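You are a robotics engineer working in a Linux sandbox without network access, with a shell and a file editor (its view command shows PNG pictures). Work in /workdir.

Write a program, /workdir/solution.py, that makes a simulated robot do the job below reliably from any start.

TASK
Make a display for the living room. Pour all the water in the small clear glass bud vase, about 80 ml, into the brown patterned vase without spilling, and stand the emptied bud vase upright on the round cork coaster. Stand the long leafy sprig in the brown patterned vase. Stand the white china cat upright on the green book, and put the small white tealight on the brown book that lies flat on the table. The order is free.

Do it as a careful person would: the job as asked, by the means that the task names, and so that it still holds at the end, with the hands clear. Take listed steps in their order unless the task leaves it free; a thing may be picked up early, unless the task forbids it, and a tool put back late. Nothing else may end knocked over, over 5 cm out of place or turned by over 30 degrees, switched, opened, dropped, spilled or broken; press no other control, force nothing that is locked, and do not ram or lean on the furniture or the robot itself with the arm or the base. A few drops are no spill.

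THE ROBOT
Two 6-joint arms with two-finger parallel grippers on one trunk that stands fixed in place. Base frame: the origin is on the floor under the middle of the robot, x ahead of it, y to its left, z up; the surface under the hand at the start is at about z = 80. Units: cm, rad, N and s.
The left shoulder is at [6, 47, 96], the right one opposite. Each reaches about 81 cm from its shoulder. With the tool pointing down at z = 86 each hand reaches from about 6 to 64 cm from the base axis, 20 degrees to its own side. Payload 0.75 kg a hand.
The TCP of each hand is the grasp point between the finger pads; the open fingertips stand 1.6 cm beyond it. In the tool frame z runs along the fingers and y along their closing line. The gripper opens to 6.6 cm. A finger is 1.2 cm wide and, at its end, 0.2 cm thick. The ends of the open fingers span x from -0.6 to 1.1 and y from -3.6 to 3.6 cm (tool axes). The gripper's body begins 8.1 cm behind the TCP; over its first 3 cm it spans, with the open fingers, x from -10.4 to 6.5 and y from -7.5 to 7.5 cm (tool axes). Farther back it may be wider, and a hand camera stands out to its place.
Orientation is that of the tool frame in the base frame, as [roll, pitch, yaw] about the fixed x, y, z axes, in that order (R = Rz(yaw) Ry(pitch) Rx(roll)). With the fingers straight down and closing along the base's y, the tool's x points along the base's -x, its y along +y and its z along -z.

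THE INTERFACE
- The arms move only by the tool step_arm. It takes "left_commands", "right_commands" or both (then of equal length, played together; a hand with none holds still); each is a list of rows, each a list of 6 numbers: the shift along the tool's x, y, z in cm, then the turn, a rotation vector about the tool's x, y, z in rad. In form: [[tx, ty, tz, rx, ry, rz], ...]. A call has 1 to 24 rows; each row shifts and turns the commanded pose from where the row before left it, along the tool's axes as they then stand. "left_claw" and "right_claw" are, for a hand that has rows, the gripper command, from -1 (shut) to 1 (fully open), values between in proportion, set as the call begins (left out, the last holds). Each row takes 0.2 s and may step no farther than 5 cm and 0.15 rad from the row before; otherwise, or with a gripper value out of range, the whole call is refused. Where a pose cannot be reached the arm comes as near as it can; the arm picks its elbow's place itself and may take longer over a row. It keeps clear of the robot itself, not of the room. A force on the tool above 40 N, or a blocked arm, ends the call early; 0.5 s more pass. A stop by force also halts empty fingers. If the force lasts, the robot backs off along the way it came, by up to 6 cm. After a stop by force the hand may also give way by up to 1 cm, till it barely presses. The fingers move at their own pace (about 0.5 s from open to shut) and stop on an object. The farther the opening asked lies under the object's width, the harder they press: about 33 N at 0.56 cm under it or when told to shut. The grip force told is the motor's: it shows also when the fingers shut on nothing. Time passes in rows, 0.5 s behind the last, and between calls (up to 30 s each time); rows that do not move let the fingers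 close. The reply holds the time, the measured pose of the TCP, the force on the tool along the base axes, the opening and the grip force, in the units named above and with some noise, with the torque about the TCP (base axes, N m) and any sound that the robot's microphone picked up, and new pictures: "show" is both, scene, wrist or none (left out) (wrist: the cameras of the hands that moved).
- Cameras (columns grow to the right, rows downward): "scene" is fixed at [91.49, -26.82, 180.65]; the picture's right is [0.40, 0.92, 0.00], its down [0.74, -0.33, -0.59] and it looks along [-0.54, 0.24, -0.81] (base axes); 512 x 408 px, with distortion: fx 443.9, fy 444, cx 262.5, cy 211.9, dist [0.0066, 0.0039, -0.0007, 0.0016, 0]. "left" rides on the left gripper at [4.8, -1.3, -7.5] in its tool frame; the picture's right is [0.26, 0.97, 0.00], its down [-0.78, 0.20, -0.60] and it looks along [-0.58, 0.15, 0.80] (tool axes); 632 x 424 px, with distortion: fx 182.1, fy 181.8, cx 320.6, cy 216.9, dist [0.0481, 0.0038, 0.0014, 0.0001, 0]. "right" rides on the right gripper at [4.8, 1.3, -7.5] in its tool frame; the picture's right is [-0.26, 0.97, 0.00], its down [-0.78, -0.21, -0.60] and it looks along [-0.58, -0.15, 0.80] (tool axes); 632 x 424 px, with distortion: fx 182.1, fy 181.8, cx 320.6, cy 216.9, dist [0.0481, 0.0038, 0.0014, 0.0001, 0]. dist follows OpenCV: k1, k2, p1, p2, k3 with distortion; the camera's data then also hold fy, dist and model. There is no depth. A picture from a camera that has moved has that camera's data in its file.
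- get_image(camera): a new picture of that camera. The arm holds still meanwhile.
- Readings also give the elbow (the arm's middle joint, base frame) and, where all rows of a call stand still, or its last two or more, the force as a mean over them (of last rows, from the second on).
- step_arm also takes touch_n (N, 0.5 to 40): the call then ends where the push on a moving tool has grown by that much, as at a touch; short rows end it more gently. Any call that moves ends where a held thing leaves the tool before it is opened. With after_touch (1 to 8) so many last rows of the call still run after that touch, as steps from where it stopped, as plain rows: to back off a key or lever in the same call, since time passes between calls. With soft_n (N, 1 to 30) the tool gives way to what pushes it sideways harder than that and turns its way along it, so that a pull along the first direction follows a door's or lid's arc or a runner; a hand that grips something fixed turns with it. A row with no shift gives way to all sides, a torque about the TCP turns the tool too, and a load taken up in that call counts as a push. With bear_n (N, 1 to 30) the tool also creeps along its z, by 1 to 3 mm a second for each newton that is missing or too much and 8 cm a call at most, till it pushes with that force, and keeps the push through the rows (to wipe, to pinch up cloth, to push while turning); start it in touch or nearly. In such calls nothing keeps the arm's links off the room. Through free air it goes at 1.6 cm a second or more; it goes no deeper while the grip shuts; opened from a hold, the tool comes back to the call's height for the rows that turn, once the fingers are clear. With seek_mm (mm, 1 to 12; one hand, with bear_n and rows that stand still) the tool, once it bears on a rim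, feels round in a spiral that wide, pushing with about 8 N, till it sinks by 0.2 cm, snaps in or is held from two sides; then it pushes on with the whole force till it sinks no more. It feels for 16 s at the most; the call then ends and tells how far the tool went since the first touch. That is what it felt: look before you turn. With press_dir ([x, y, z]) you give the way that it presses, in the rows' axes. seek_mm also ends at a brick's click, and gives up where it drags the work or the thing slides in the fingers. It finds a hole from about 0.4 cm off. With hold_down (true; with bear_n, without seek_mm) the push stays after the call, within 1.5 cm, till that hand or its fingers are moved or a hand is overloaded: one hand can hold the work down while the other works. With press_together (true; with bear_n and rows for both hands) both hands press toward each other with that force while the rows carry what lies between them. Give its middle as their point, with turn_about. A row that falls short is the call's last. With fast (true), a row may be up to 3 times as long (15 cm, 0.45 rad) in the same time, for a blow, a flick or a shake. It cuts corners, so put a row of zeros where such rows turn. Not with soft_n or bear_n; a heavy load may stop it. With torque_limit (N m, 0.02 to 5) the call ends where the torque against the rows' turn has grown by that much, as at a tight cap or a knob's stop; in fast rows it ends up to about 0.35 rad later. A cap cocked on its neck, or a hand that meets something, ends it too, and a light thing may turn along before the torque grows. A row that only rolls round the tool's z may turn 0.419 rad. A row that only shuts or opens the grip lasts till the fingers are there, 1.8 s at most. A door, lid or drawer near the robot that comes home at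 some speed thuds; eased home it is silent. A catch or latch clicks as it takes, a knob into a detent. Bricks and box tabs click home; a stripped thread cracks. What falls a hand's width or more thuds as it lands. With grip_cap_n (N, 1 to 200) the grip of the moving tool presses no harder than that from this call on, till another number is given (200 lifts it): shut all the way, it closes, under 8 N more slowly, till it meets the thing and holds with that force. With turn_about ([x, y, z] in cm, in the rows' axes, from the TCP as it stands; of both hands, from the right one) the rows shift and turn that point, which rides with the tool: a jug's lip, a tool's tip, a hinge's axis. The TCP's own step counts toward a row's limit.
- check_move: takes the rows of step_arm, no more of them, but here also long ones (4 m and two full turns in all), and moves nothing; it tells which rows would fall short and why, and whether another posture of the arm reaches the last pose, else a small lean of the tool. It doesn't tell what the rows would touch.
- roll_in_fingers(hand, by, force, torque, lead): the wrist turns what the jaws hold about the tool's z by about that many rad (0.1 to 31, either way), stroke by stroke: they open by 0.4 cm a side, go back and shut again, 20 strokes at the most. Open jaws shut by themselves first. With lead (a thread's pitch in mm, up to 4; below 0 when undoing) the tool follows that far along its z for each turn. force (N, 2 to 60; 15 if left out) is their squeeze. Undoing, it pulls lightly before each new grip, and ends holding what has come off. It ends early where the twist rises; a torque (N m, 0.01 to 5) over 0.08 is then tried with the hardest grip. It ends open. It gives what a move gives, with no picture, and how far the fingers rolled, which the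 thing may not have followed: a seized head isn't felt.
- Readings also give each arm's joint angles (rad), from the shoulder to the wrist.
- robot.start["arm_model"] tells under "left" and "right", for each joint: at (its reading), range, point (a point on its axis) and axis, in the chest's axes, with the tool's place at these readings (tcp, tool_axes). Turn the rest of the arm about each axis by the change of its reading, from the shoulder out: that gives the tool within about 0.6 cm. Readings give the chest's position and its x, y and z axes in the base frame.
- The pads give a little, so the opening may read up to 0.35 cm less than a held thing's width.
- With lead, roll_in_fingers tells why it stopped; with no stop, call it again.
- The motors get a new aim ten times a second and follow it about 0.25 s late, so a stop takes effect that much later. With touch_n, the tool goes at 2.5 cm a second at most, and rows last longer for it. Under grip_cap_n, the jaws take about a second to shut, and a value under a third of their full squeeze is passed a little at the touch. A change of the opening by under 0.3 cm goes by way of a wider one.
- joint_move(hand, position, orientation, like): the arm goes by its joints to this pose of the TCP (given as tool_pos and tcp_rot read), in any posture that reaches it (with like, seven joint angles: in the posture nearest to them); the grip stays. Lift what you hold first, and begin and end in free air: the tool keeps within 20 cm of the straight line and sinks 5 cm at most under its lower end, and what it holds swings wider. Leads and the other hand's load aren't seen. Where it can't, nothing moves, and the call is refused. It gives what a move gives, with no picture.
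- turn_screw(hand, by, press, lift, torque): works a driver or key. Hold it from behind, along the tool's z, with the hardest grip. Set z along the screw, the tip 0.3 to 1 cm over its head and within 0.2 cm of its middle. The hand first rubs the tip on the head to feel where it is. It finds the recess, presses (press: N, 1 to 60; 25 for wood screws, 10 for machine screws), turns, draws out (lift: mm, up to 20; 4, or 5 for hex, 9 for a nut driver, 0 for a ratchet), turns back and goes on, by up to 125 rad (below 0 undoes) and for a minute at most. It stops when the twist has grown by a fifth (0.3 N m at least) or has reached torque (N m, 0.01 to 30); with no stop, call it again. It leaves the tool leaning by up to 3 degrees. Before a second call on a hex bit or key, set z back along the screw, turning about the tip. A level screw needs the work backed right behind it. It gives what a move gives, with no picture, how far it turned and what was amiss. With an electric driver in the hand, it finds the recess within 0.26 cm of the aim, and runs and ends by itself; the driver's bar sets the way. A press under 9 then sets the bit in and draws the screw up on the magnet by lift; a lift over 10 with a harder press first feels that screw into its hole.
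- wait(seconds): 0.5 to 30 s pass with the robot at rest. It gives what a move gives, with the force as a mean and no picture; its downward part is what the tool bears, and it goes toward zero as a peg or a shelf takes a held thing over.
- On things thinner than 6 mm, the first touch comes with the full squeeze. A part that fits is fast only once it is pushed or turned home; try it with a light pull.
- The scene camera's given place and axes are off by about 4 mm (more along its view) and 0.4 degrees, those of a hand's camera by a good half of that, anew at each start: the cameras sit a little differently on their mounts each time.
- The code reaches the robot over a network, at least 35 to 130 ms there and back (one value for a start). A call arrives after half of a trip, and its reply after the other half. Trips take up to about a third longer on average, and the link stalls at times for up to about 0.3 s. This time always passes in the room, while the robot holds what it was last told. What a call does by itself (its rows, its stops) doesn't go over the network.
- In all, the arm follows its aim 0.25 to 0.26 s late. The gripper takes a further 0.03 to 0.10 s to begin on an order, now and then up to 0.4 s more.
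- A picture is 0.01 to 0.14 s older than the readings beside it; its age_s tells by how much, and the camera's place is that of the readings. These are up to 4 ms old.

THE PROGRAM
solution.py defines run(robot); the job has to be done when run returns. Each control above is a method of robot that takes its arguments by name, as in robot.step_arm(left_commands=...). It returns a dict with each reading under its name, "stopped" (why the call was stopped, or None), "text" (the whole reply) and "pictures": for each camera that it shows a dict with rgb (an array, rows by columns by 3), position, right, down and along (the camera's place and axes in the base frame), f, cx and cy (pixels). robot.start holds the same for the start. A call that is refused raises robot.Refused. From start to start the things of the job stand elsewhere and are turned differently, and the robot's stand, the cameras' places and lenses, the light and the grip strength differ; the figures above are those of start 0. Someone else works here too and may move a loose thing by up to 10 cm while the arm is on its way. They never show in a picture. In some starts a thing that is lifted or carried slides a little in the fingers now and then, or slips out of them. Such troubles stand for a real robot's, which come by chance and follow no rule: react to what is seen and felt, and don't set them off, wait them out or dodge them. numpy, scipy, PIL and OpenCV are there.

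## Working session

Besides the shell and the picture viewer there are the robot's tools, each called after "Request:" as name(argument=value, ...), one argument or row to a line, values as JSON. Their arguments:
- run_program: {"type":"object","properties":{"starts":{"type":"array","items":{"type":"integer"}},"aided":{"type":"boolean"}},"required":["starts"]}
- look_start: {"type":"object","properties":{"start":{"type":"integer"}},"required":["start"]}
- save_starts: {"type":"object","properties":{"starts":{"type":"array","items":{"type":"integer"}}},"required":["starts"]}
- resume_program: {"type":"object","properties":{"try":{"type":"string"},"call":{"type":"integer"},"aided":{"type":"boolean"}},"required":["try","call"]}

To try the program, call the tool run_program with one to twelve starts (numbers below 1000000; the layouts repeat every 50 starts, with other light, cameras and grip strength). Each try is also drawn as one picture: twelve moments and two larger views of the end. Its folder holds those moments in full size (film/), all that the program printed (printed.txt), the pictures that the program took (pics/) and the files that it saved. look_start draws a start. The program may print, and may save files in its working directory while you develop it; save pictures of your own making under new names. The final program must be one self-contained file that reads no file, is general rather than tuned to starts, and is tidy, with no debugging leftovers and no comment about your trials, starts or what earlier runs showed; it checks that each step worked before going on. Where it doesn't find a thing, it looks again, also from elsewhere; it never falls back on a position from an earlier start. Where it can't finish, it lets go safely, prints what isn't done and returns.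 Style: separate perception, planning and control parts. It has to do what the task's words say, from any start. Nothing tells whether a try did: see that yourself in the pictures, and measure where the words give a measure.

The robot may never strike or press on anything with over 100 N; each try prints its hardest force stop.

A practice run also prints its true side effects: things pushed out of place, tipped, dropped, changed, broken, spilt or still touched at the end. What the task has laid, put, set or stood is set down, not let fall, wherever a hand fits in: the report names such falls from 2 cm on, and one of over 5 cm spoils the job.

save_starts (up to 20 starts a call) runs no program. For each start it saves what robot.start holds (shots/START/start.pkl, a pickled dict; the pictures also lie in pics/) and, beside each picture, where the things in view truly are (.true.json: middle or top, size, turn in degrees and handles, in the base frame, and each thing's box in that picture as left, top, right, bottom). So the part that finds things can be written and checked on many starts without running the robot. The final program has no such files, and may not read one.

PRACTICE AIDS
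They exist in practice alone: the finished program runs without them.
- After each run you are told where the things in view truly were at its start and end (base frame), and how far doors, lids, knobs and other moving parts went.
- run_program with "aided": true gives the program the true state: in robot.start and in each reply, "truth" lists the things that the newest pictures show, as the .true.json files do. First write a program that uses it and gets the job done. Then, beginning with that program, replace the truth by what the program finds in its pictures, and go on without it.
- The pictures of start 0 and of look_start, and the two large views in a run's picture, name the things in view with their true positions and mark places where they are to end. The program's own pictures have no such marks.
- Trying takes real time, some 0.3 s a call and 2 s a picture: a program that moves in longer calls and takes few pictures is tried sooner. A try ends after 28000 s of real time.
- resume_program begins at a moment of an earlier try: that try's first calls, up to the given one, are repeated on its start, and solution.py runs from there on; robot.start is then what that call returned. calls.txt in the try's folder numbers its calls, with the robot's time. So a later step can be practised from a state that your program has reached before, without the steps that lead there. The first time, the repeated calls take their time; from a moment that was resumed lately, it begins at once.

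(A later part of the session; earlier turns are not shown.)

```bash
cd /workdir && ls && wc -l src/*.py solution.py && cat dev/mk.sh && ls dev runs | head -100
```

```text
__pycache__
dev
pics
runs
shots
solution.py
src
src_old1
src_old2
start0
tools_truth.py
view
   164 src/a_geometry.py
   113 src/a_things.py
   277 src/b_camera.py
   294 src/c_finding.py
   169 src/c_world.py
   226 src/d_planning.py
   305 src/d_plans.py
   162 src/e_control.py
   394 src/f_job.py
  2104 solution.py
  4208 total
#!/bin/bash
cd /workdir; cat $(LC_ALL=C ls src/*.py) "$@" > solution.py; python3 -m py_compile solution.py
dev:
ba.py
base_dev.py
c1.py
c10.py
c2.py
c3.py
c4.py
c5.py
c6.py
c7.py
c8.py
c9.py
cache.json
cache.py
cal5_3.pkl
cal5_9.pkl
camlib.py
cat1.py
cat2.py
catdata.pkl
data.py
devjob.py
dv.py
exp1.py
exp2.py
exp3.py
exp4.py
exp5.py
exp6.py
exp7.py
f1.py
f2.py
fake.py
fr1.py
kin.py
lib.py
mk.sh
mkcache.py
mos.py
mv.py
p1.py
p2.py
p3.py
p4.py
p5.py
p6.py
pts0.pkl
pts2.pkl
pts3.pkl
pts5.pkl
ref0.pkl
ref2.pkl
ref3.pkl
ref5.pkl
ref9.pkl
reg.py
reg0.pkl
reg2.pkl
reg3.pkl
reg5.pkl
regb0.pkl
regb2.pkl
regb3.pkl
regb5.pkl
show.py
sol_exp3.py
t1.py
t2.py
t3.py
t4.py
t5.py
t6.py
t7.py
t8.py
th0.pkl
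th2.pkl
th3.pkl
th5.pkl
trb0.pkl
trb2.pkl
trb3.pkl
trb5.pkl
trb9.pkl
trk0.pkl
trk2.pkl
trk3.pkl
trk5.pkl
trk9.pkl
v1.py
v2.py
v3.py
v4.py

runs:
003_start0
004_start0
004_start2
004_start3
004_start5
```

```bash
cd /workdir && cat src/a_geometry.py src/a_things.py
```

```text
from dataclasses import dataclass, replace

import cv2
import numpy as np
from scipy.spatial.transform import Rotation

# =====================================================================================
# Geometry and kinematics (cm and rad, in the base frame unless said otherwise)
# =====================================================================================

SIDES = ("right", "left")
OTHER = {"right": "left", "left": "right"}
INWARD = {"right": 1.0, "left": -1.0}
UP = np.array([0.0, 0.0, 1.0])
TABLE = 80.0
UPPER_ARM = np.array([5.955, 0.0, 30.0])
FOREARM = 30.0
HAND = 20.0
JOINT_LOW = np.array([-3.0, -1.75, 0.1, -2.95, -1.75, -2.95])
JOINT_HIGH = np.array([3.0, 1.18, 3.0, 2.95, 2.12, 2.95])
FULL_OPENING = 6.6
# In tool axes: the middle of the finger pads, and about where a hand's camera sits.
PAD = np.array([0.37, 0.0, 0.4])
HAND_CAMERA = np.array([4.8, 0.0, -7.5])
# With the elbow straighter than this, friction in a shoulder and an elbow that turn against
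# each other reads as a force near the robot's limit.
STRETCHED = 1.1
# With the wrist straighter than this, a pose of the tool hardly tells the forearm's twist.
STRAIGHT_WRIST = 0.22


class Trouble(Exception):
    """A step of the job cannot be carried out."""


def unit(v):
    v = np.asarray(v, float)
    return v / np.maximum(np.linalg.norm(v, axis=-1, keepdims=True), 1e-12)


def norm(v):
    return np.linalg.norm(v, axis=-1)


def degrees(*arguments):
    return np.radians(np.arange(*arguments))


def at_height(xy, z):
    return np.array([xy[0], xy[1], z], float)


def heading(angle):
    return np.stack([np.cos(angle), np.sin(angle), np.zeros_like(angle)], -1)


def bearing(v):
    return np.arctan2(v[..., 1], v[..., 0])


def combinations(*values):
    """Every combination of some lists of numbers, as one flat array for each list."""
    return [grid.ravel() for grid in np.meshgrid(*values, indexing="ij")]


def turn(axis, angle):
    """Rotation matrices about a coordinate axis (0, 1 or 2) for any array of angles."""
    angle = np.asarray(angle, float)
    m = np.zeros(angle.shape + (3, 3))
    i, j = (axis + 1) % 3, (axis + 2) % 3
    m[..., axis, axis] = 1
    m[..., i, i] = m[..., j, j] = np.cos(angle)
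    m[..., j, i] = np.sin(angle)
    m[..., i, j] = -m[..., j, i]
    return m


def from_rotvec(v):
    return Rotation.from_rotvec(v).as_matrix()


def to_rotvec(m):
    return Rotation.from_matrix(m).as_rotvec()


def swing(a, b):
    """The least rotation that takes the direction `a` to `b`."""
    axis = np.cross(a, b)
    return from_rotvec(unit(axis) * np.arctan2(norm(axis), np.dot(a, b)))


def tool_axes(yaw, pitch, roll=0.0):
    """The tool heading along `yaw`, dipped by `pitch` below the level, rolled about its fingers."""
    return turn(2, yaw) @ turn(1, np.pi / 2 + np.asarray(pitch)) @ turn(2, roll)


class Chain:
    """The kinematics of one arm in terms of its joint readings.

    `errors` holds the six offsets of the readings, then the shift and the tilt of the shoulder.
    """

    def __init__(self, side, errors=np.zeros(11)):
        self.side = side
        self.offsets = errors[:6]
        self.shoulder = np.array([6.0, -47.0 * INWARD[side], 96.0]) + errors[6:9]
        self.tilt = from_rotvec([errors[9], errors[10], 0.0])

    def outward(self, point):
        """The heading from the shoulder to a point."""
        return bearing(np.asarray(point)[..., :2] - self.shoulder[:2])

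    def frames(self, q):
        """Elbow and wrist points, and the axes of the forearm, the wrist link and the tool."""
        q = q + self.offsets
        waist = self.tilt @ turn(2, q[..., 0])
        elbow = self.shoulder + waist @ turn(1, q[..., 1]) @ UPPER_ARM
        forearm = waist @ turn(1, q[..., 1] + q[..., 2]) @ turn(2, q[..., 3])
        link = forearm @ turn(1, q[..., 4])
        return elbow, elbow + FOREARM * forearm[..., 2], forearm, link, link @ turn(2, q[..., 5])

    def forward(self, q):
        """Position and axes of the TCP for joint readings (any leading shape)."""
        _, wrist, _, _, axes = self.frames(q)
        return wrist + HAND * axes[..., 2], axes

    def inverse(self, position, axes, bend):
        """Elbow-up joint readings for TCP poses (any leading shape), the wrist bent to the side `bend` (1 or -1).

        They are NaN where a pose is out of reach or needs a nearly straight wrist.
        """
        w = (position - HAND * axes[..., 2] - self.shoulder) @ self.tilt
        span, upper = np.maximum(norm(w), 1.0), norm(UPPER_ARM)
        waist = bearing(w)
        lean = np.arctan2(norm(w[..., :2]), w[..., 2])
        lift = lean - np.arccos(np.clip((upper**2 + span**2 - FOREARM**2) / (2 * upper * span), -1, 1))
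        fore = lean + np.arccos(np.clip((FOREARM**2 + span**2 - upper**2) / (2 * FOREARM * span), -1, 1))
        lift = lift - np.arctan2(UPPER_ARM[0], UPPER_ARM[2])
        m = np.swapaxes(self.tilt @ turn(2, waist) @ turn(1, fore), -1, -2) @ axes
        wrist = bend * np.arccos(np.clip(m[..., 2, 2], -1, 1))
        twist = np.arctan2(bend * m[..., 1, 2], bend * m[..., 0, 2])
        rest = np.swapaxes(turn(2, twist) @ turn(1, wrist), -1, -2) @ m
        q = np.stack([waist, lift, fore - lift, twist, wrist, bearing(rest[..., 0])], -1) - self.offsets
        valid = (np.all((q >= JOINT_LOW) & (q <= JOINT_HIGH), -1) & (bend * q[..., 4] >= STRAIGHT_WRIST)
                 & (span < upper + FOREARM - 0.3))
        return np.where(valid[..., None], q, np.nan)


def bend_of(q):
    return 1.0 if q[4] >= 0 else -1.0


NOMINAL = {side: Chain(side) for side in SIDES}


def from_reading(side, angles):
    """The six joint angles, signed alike for both arms, from the robot's list of seven."""
    s = INWARD[side]
    return np.delete(np.array(angles, float), 2) * [s, 1, 1, s, 1, s]


def to_reading(side, q):
    s = INWARD[side]
    return np.insert(q * [s, 1, 1, s, 1, s], 2, 0.0).tolist()


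# =====================================================================================
# The things of the job: their shapes, each in its own axes with the origin under its middle
# =====================================================================================

def beads(*limbs):
    """Balls (x, y, z, radius) strung along limbs, each given by its two end balls and a count."""
    return np.concatenate([np.linspace(first, last, count) for first, last, count in limbs])


def mirrored(balls):
    return np.concatenate([balls, balls * [-1, 1, 1, 1]])


# Round things: (height, radius) from the foot upward.
BUD = np.array([[0, 3.0], [0.5, 3.35], [2.5, 3.4], [4, 3.15], [5, 2.75], [6, 2.2], [7, 1.55], [8, 1.0],
                [9, 0.82], [13, 0.78], [14, 0.95], [15, 1.15]])
VASE = np.array([[0, 3.0], [2, 3.8], [4, 4.3], [6, 4.6], [8, 4.8], [10, 4.9], [12, 4.8], [14, 4.45],
                 [16, 3.9], [18, 3.2], [19, 2.6]])
TEALIGHT = np.array([[0, 1.9], [1.7, 1.9]])
COASTER = np.array([[0, 5.0], [0.6, 5.0]])
ROUND = {"bud vase": BUD, "vase": VASE, "tealight": TEALIGHT, "coaster": COASTER}
GLASS_WALL = 0.24
VASE_MOUTH = 2.25
VASE_DEPTH = 18.1
BOOK = np.array([21.0, 15.0, 2.4])
BOOKS = ("green book", "brown book")

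CAT_HEAD = np.array([0.7, -0.25, 8.45])
CAT = np.concatenate([
    mirrored(beads(([0.45, 0.6, 5.3, 1.9], [1.1, 0.6, 3.9, 1.9], 2),
                   ([1.5, -0.55, 4.85, 0.9], [3.45, -1.2, 0.7, 0.7], 7),
                   ([1.9, 2.0, 2.9, 0.7], [2.8, 1.95, 0.55, 0.55], 4))),
    mirrored(beads(([0.2, 0, 0, 1.85], [0.2, 0, 0, 1.85], 1),
                   ([1.5, 0.25, 0.65, 0.8], [2.15, 0.3, 1.6, 0.3], 3))) + np.r_[CAT_HEAD, 0],
    beads(([0.05, -1.55, -0.35, 0.65], [0.1, -2.05, -0.65, 0.33], 2)) + np.r_[CAT_HEAD, 0]])

# The sprig's origin is the cut end of its stem; z runs toward its tip and x across its leaves.
STEM_RADIUS = 0.25
STEM_HEIGHT = 0.35
BARE_STEM = 19.5
SPRIG_LENGTH = 36.0
LEAVES = np.array([[0.3, 0, 19.5], [1.4, 0, 19.7], [2.7, 0, 20.8], [3.5, 0, 23.6], [2.7, 0, 26.5], [2.3, 0, 29.5],
                   [1.5, 0, 35.6], [-0.2, 0, 33.6], [-1.8, 0, 34.2], [-2.3, 0, 30.5], [-2.7, 0, 27.3],
                   [-3.3, 0, 24.6], [-2.2, 0, 21.8], [-0.3, 0, 21.0]])


@dataclass(frozen=True)
class Pose:
    """Where a thing or a tool is: its origin, and its axes as the columns of a matrix."""

    position: np.ndarray
    axes: np.ndarray

    def __mul__(self, other):
        """`other`, which is given in these axes. Either may hold many poses."""
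        return Pose(self.position + (self.axes @ other.position[..., None])[..., 0], self.axes @ other.axes)

    def __getitem__(self, index):
        return Pose(self.position[index], self.axes[index])

    def __iter__(self):
        return iter((self.position, self.axes))

    def inverse(self):
        back = np.swapaxes(self.axes, -1, -2)
        return Pose(-(back @ self.position[..., None])[..., 0], back)

    def place(self, points):
        return self.position[..., None, :] + np.atleast_2d(points) @ np.swapaxes(self.axes, -1, -2)

    def shifted(self, shift):
        return Pose(self.position + shift, self.axes)

    def backed(self, distance):
        return Pose(self.position - distance * self.axes[..., 2], self.axes)


def standing(position, yaw=0.0):
    position, yaw = np.broadcast_arrays(np.asarray(position, float), np.asarray(yaw, float)[..., None])
    return Pose(position, turn(2, yaw[..., 0]))


def apart(name, a, b):
    """How far any part of a thing lies from itself in two poses, leaving aside a round thing's turn."""
    points = [0 * UP, ROUND[name][-1, 0] * UP] if name in ROUND else surface(name)
    return norm(a.place(points) - b.place(points)).max()


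def rings(profile, count=10):
    """Points round a profile of (height, radius)."""
    around = heading(np.linspace(0, 2 * np.pi, count, endpoint=False))
    return (profile[:, None, 1:] * around + profile[:, None, :1] * UP).reshape(-1, 3)


def box_points(box, spacing=np.inf):
    """Points on the surface of a box; its corners if no spacing is given."""
    ticks = [np.linspace(low, high, 2 + int((high - low) / spacing)) for low, high in box]
    points = np.stack(combinations(*ticks), -1)
    return points[np.any((points == points.min(0)) | (points == points.max(0)), 1)]


def surface(name):
    """Points on the outside of a thing, in its own axes."""
    if name in ROUND:
        return rings(ROUND[name])
    if name in BOOKS:
        return box_points(BOOK[:, None] * [[-0.5, 0.5], [-0.5, 0.5], [0, 1]])
    if name == "cat":
        balls = CAT[::2]
        return (balls[:, None, :3] + balls[:, None, 3:] * np.r_[np.eye(3), -np.eye(3)]).reshape(-1, 3)
    return np.concatenate([np.linspace(0, SPRIG_LENGTH, 16)[:, None] * UP, LEAVES])
```

```bash
cd /workdir && cat src/b_camera.py
```

```text
# =====================================================================================
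# Perception: pictures and calibration
# =====================================================================================

# Cross-sections of one finger in tool axes: z, the least and greatest x, and the thickness.
FINGER = np.array([[1.6, -0.1, 0.9, 0.2], [0.0, -0.6, 1.3, 0.8], [-4.0, -1.9, 2.25, 2.1],
                   [-4.8, -2.2, 2.95, 2.6], [-6.0, -2.5, 2.95, 2.8], [-7.0, -2.5, 2.3, 2.8]])
FAR = 1000.0


class View:
    """A picture with its camera: `source` is "scene" or the side of the hand that carries it."""

    def __init__(self, source, picture, readings):
        self.source = source
        self.rgb = picture["rgb"]
        self.size = np.array(self.rgb.shape[1::-1])
        self.matrix = np.array([[picture["f"], 0, picture["cx"]],
                                [0, picture.get("fy", picture["f"]), picture["cy"]], [0, 0, 1.0]])
        self.dist = np.array(picture.get("dist", np.zeros(5)), float)
        u, _, vt = np.linalg.svd(np.array([picture["right"], picture["down"], picture["along"]], float).T)
        self.position, self.axes = np.array(picture["position"], float), u @ vt
        self.told = self.position, self.axes
        self.joints = {s: from_reading(s, readings[s + "_joint angles"]) for s in SIDES}
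        self.openings = {s: readings[s + "_opening"] for s in SIDES}
        if source != "scene":
            self.tool = NOMINAL[source].forward(self.joints[source])
        self.horizon = self.free = self.pyramids = None

    def depth(self, points):
        return (np.asarray(points, float) - self.position) @ self.axes[:, 2]

    def project(self, points):
        local = (np.asarray(points, float) - self.position) @ self.axes
        z = np.maximum(local[..., 2], 1e-3)
        x, y = np.clip(local[..., 0] / z, -4, 4), np.clip(local[..., 1] / z, -4, 4)
        k1, k2, p1, p2, k3 = self.dist
        r2 = x * x + y * y
        gain = 1 + r2 * (k1 + r2 * (k2 + r2 * k3))
        u = x * gain + 2 * p1 * x * y + p2 * (r2 + 2 * x * x)
        v = y * gain + p1 * (r2 + 2 * y * y) + 2 * p2 * x * y
        pixels = np.stack([u, v], -1) * np.diag(self.matrix)[:2] + self.matrix[:2, 2]
        return np.where(local[..., 2:] > 1e-3, pixels, -1e4)

    def rays(self, pixels):
        pixels = np.asarray(pixels, float)
        flat = cv2.undistortPointsIter(pixels.reshape(-1, 1, 2), self.matrix, self.dist, None, None,
                                       (cv2.TERM_CRITERIA_COUNT, 20, 0)).reshape(-1, 2)
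        return unit(np.c_[flat, np.ones(len(flat))] @ self.axes.T).reshape(pixels.shape[:-1] + (3,))

    def on_level(self, pixels, z):
        rays = self.rays(pixels)
        return self.position + rays * (z - self.position[2]) / np.minimum(rays[..., 2:], -1e-6)

    def pixel_size(self, points):
        """How many cm a pixel spans at these points, across the line of sight."""
        distance = norm(np.asarray(points, float) - self.position)
        return np.sqrt(distance * np.maximum(self.depth(points), 1e-3)) / self.matrix[0, 0]

    def hide(self, horizon, corners, margin=3):
        """Enter a convex body into `horizon`, which holds for each pixel how far one can see."""
        corners = corners[self.depth(corners) > 0.05]
        if len(corners) >= 3:
            hull = cv2.convexHull(np.rint(self.project(corners)).astype(np.int32))
            mask = cv2.fillConvexPoly(np.zeros(horizon.shape, np.uint8), hull, 1)
            cv2.polylines(mask, [hull], True, 1, 2 * margin)
            np.minimum(horizon, np.float32(norm(corners - self.position).min()), out=horizon, where=mask > 0)

    def mask_robot(self, chains):
        """Mark the pixels that the robot's own arms and fingers cover."""
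        self.horizon = np.full(self.rgb.shape[:2], FAR, np.float32)
        for side, chain in chains.items():
            position, axes = chain.forward(self.joints[side])
            for piece in finger_pieces(self.openings[side]):
                self.hide(self.horizon, position + piece @ axes.T)
            if side == self.source:
                self.horizon[self.horizon < 20] = 0
            else:
                for pose, box in arm_boxes(chain, self.joints[side]):
                    self.hide(self.horizon, pose.place(box_points(box)))
        self.free = (self.horizon == FAR).astype(np.uint8)


def sample(image, pixels, smooth=True):
    """The image's values at any array of pixel positions; zero outside of it."""
    flat = np.asarray(pixels, np.float32).reshape(-1, 2)
    padded = np.concatenate([flat, np.zeros((-len(flat) % 512, 2), np.float32)]).reshape(-1, 512, 2)
    values = cv2.remap(image, padded, None, cv2.INTER_LINEAR if smooth else cv2.INTER_NEAREST)
    return values.reshape((-1,) + image.shape[2:])[:len(flat)].reshape(np.shape(pixels)[:-1] + image.shape[2:])


def blur(image, sigma):
    return cv2.GaussianBlur(image, (0, 0), sigma)


def masked_blur(image, mask, sigma):
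    weight = blur(mask, sigma) + 1e-4
    if image.ndim == 3:
        return blur(image * mask[..., None], sigma) / weight[..., None]
    return blur(image * mask, sigma) / weight


def level_grid(x_range, y_range, step, z):
    x, y = np.meshgrid(np.arange(*x_range, step), np.arange(*y_range, step), indexing="ij")
    return np.stack([x, y, np.full_like(x, z)], -1)


class Calibration:
    """The errors of the joint readings and of the camera mounts, found by bundle adjustment.

    Parameters: shift and turn of the scene camera; then for each arm the errors of its chain
    and the shift and turn of its camera in tool axes.
    """

    ARM_SPREAD = np.r_[0.02, 0.007, 0.007, [0.05] * 3, [0.15] * 3, [0.005] * 2, [0.2] * 3, [0.003] * 3]
    SPREAD = np.r_[[0.6] * 3, [0.008] * 3, ARM_SPREAD, ARM_SPREAD]
    OWN = {"scene": slice(0, 6), "right": slice(6, 23), "left": slice(23, 40)}

    def __init__(self):
        self.values = np.zeros(len(self.SPREAD))

    @property
    def chains(self):
        return {side: Chain(side, self.values[self.OWN[side]]) for side in SIDES}

    def camera_pose(self, view, values):
        position, axes = view.told
        own = values[self.OWN[view.source]]
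        if view.source == "scene":
            return position + own[:3], from_rotvec(own[3:]) @ axes
        tcp, tool = Chain(view.source, own).forward(view.joints[view.source])
        read_tcp, read_tool = view.tool
        return (tcp + tool @ (read_tool.T @ (position - read_tcp) + own[11:14]),
                tool @ from_rotvec(own[14:]) @ read_tool.T @ axes)

    def correct(self, view):
        view.position, view.axes = self.camera_pose(view, self.values)
        view.mask_robot(self.chains)
        return view

    def fit(self, views):
        """Refine the parameters on pictures of the table; tell whether they now agree."""
        for step, search, tolerance in ((0.4, 16, 3.0), (0.2, 6, 1.0)):
            for view in views:
                self.correct(view)
            points, bare, sightings = track_texture(views, step, search)
            if len(points) < 30:
                return False
            agreeing = self.adjust(views, points, bare, *sightings, tolerance)
        for view in views:
            self.correct(view)
        sources = np.array([view.source for view in views])[sightings[0]]
        return all(agreeing[sources == s].sum() >= 60 and agreeing[sources == s].mean() > 0.55 for s in SIDES)

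    def pose_jacobian(self, views):
        poses = [self.camera_pose(view, self.values) for view in views]
        jacobian = np.zeros((len(views), 6, len(self.values)))
        for n, (view, (position, axes)) in enumerate(zip(views, poses)):
            for k in range(len(self.values))[self.OWN[view.source]]:
                moved, turned = self.camera_pose(view, self.values + 1e-5 * np.eye(len(self.values))[k])
                jacobian[n, :, k] = np.r_[moved - position, to_rotvec(turned @ axes.T)] / 1e-5
        return np.array([p for p, _ in poses]), np.array([a for _, a in poses]), jacobian

    def adjust(self, views, points, bare, view_of, point_of, rays, whiten, tolerance, rounds=14):
        """Robust Gauss-Newton over the parameters and the tracked points; `bare` ones lie on the table."""
        count = len(self.values)
        for k in range(rounds):
            positions, axes, pose_jacobian = self.pose_jacobian(views)
            ray = np.einsum("nab,nb->na", axes[view_of], rays)
            slope = ray[:, :2] / ray[:, 2:]
            reach = ray * ((points[point_of, 2] - positions[view_of, 2]) / ray[:, 2])[:, None]
            error = np.einsum("nab,nb->na", whiten, (positions[view_of] + reach - points[point_of])[:, :2])
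            motion = np.concatenate([np.tile(np.eye(3), (len(ray), 1, 1)), np.cross(reach[:, None], np.eye(3))], 2)
            by_value = whiten @ (motion[:, :2] - slope[..., None] * motion[:, 2:]) @ pose_jacobian[view_of]
            by_point = whiten @ np.concatenate([np.tile(-np.eye(2), (len(ray), 1, 1)), slope[..., None]], 2)
            scale = tolerance * max(1.5, 10 * 0.7**k)
            weight = (1 + (error**2).sum(1) / scale**2) ** (-1.0 if k < rounds // 2 else -2.0)

            weighted = by_point.transpose(0, 2, 1) * weight[:, None, None]
            point_hessian = np.tile(0.05 * np.eye(3), (len(points), 1, 1))
            point_gradient, coupling = np.zeros((len(points), 3)), np.zeros((len(points), 3, count))
            np.add.at(point_hessian, point_of, weighted @ by_point)
            np.add.at(point_gradient, point_of, np.einsum("nab,nb->na", weighted, error))
            np.add.at(coupling, point_of, weighted @ by_value)
            height = points[:, 2] - TABLE
            band = tolerance * max(0.1, 0.6 * 0.75**k)
            pull = 0.02 + bare * 0.5 / band**2 / (1 + (height / np.where(height > 0, band, 3 * band))**2)**2
            point_hessian[:, 2, 2] += pull
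            point_gradient[:, 2] += pull * height

            solved = np.linalg.solve(point_hessian, np.concatenate([coupling, point_gradient[..., None]], 2))
            flat = (by_value * weight[:, None, None]).reshape(-1, count).T
            reduced = coupling.reshape(-1, count).T @ solved.reshape(-1, count + 1)
            hessian = flat @ by_value.reshape(-1, count) - reduced[:, :-1] + np.diag(self.SPREAD**-2.0)
            gradient = flat @ error.ravel() - reduced[:, -1] + self.values / self.SPREAD**2
            change = -np.linalg.solve(hessian, gradient)
            self.values = self.values + change
            points = points - solved[..., -1] - solved[..., :-1] @ change
        return weight > 0.3


def table_texture(view, grid):
    """A picture laid onto the table: its fine detail, the cm that a pixel spans (inf: not seen), and where it is bare."""
    pixels = view.project(grid)
    slant = norm(grid - view.position) / abs(view.position[2] - TABLE)
    footprint = view.pixel_size(grid) * slant
    seen = (sample(view.free, pixels, False) * (footprint < 0.7) * (slant < 3)).astype(np.float32)
    image = sample(np.log(view.rgb.astype(np.float32) + 12), pixels)
    detail = masked_blur(image, seen, 1.0) - masked_blur(image, seen, 4.0)
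    grey = detail.mean(-1, keepdims=True)
    hue = blur(image - image.mean(-1, keepdims=True), 1.0)
    usual = np.median(hue[seen > 0], 0) if seen.any() else 0
    bare = (norm(hue - usual) < 0.13) & (np.abs(grey[..., 0]) < 0.12)
    return (grey + 1.5 * (detail - grey)) * seen[..., None], np.where(seen > 0, footprint, np.inf), bare


def track_texture(views, step, search, half=9):
    """Match patches of the table between views.

    Gives the patches' places and, for each sighting, the view, the patch, the ray in camera
    axes and a matrix that weighs an error by how sharply the patch shows it.
    """
    grid = level_grid((22, 95), (-66, 60), step, TABLE)
    textures, footprints, bareness = zip(*(table_texture(view, grid) for view in views))
    kernel = np.ones((2 * half + 5,) * 2, np.uint8)
    footprints = np.array([np.where(cv2.erode(np.isfinite(f).astype(np.uint8), kernel, borderValue=0), f, np.inf)
                           for f in footprints])
    sharpest = footprints.argmin(0)
    tensor = np.zeros(grid.shape[:2] + (3,), np.float32)
    for k, texture in enumerate(textures):
        gx, gy = np.gradient(texture, axis=(0, 1))
        products = np.stack([(gx * gx).sum(-1), (gx * gy).sum(-1), (gy * gy).sum(-1)], -1)
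        tensor[sharpest == k] = cv2.blur(products, (2 * half + 1,) * 2)[sharpest == k]
    a, b, c = np.moveaxis(tensor, -1, 0)
    cornerness = ((a + c) / 2 - np.hypot((a - c) / 2, b)) * (np.isfinite(footprints).sum(0) >= 3)
    padded = [cv2.copyMakeBorder(t, *[search] * 4, cv2.BORDER_CONSTANT) for t in textures]

    points, bare, sightings, cell = [], [], [], int(2.8 / step)
    for top, left in np.ndindex(grid.shape[0] // cell, grid.shape[1] // cell):
        block = cornerness[top * cell:(top + 1) * cell, left * cell:(left + 1) * cell]
        if block.max() <= 0:
            continue
        i, j = np.add(np.unravel_index(block.argmax(), block.shape), (top * cell, left * cell))
        patch = textures[sharpest[i, j]][i - half:i + half + 1, j - half:j + half + 1]
        found = [(sharpest[i, j], np.zeros(2), 0.98)]
        for k in np.flatnonzero(np.isfinite(footprints[:, i, j])):
            if k != sharpest[i, j]:
                window = padded[k][i - half:i + half + 2 * search + 1, j - half:j + half + 2 * search + 1]
                shift, likeness = best_match(window, patch)
                if likeness > 0.65:
                    found.append((k, shift * step, likeness))
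        if len(found) < 3:
            continue
        strength, directions = np.linalg.eigh(np.array([[a[i, j], b[i, j]], [b[i, j], c[i, j]]]) / (a + c)[i, j])
        whiten = (directions * np.sqrt(np.abs(np.where(strength < 0.12, 0.1 * strength, strength)))).T
        for k, shift, likeness in found:
            noise = 0.03 + 0.1 * footprints[k, i, j] + 0.15 * (1 - likeness)
            ray = (grid[i, j] + np.r_[shift, 0] - views[k].position) @ views[k].axes
            sightings.append((k, len(points), ray, whiten / noise))
        points.append(grid[i, j])
        bare.append(bareness[sharpest[i, j]][i - half:i + half + 1, j - half:j + half + 1].mean() > 0.98)
    return np.array(points), np.array(bare), [np.array(column) for column in zip(*sightings)]


def best_match(window, patch):
    """Where a patch fits best, from the window's middle and to a fraction of a pixel, and how well."""
    score = cv2.matchTemplate(window, patch, cv2.TM_CCOEFF_NORMED)
    _, peak, _, (j, i) = cv2.minMaxLoc(score)
    if not (0 < i < score.shape[0] - 1 and 0 < j < score.shape[1] - 1):
        return np.zeros(2), 0.0
    s = score[i - 1:i + 2, j - 1:j + 2]
    cross = (s[2, 2] + s[0, 0] - s[2, 0] - s[0, 2]) / 4
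    curvature = [[2 * peak - s[2, 1] - s[0, 1] + 1e-3, -cross], [-cross, 2 * peak - s[1, 2] - s[1, 0] + 1e-3]]
    fraction = np.linalg.lstsq(curvature, [(s[2, 1] - s[0, 1]) / 2, (s[1, 2] - s[1, 0]) / 2], rcond=None)[0]
    return np.array([i, j]) - np.array(score.shape) // 2 + np.clip(fraction, -1, 1), peak
```

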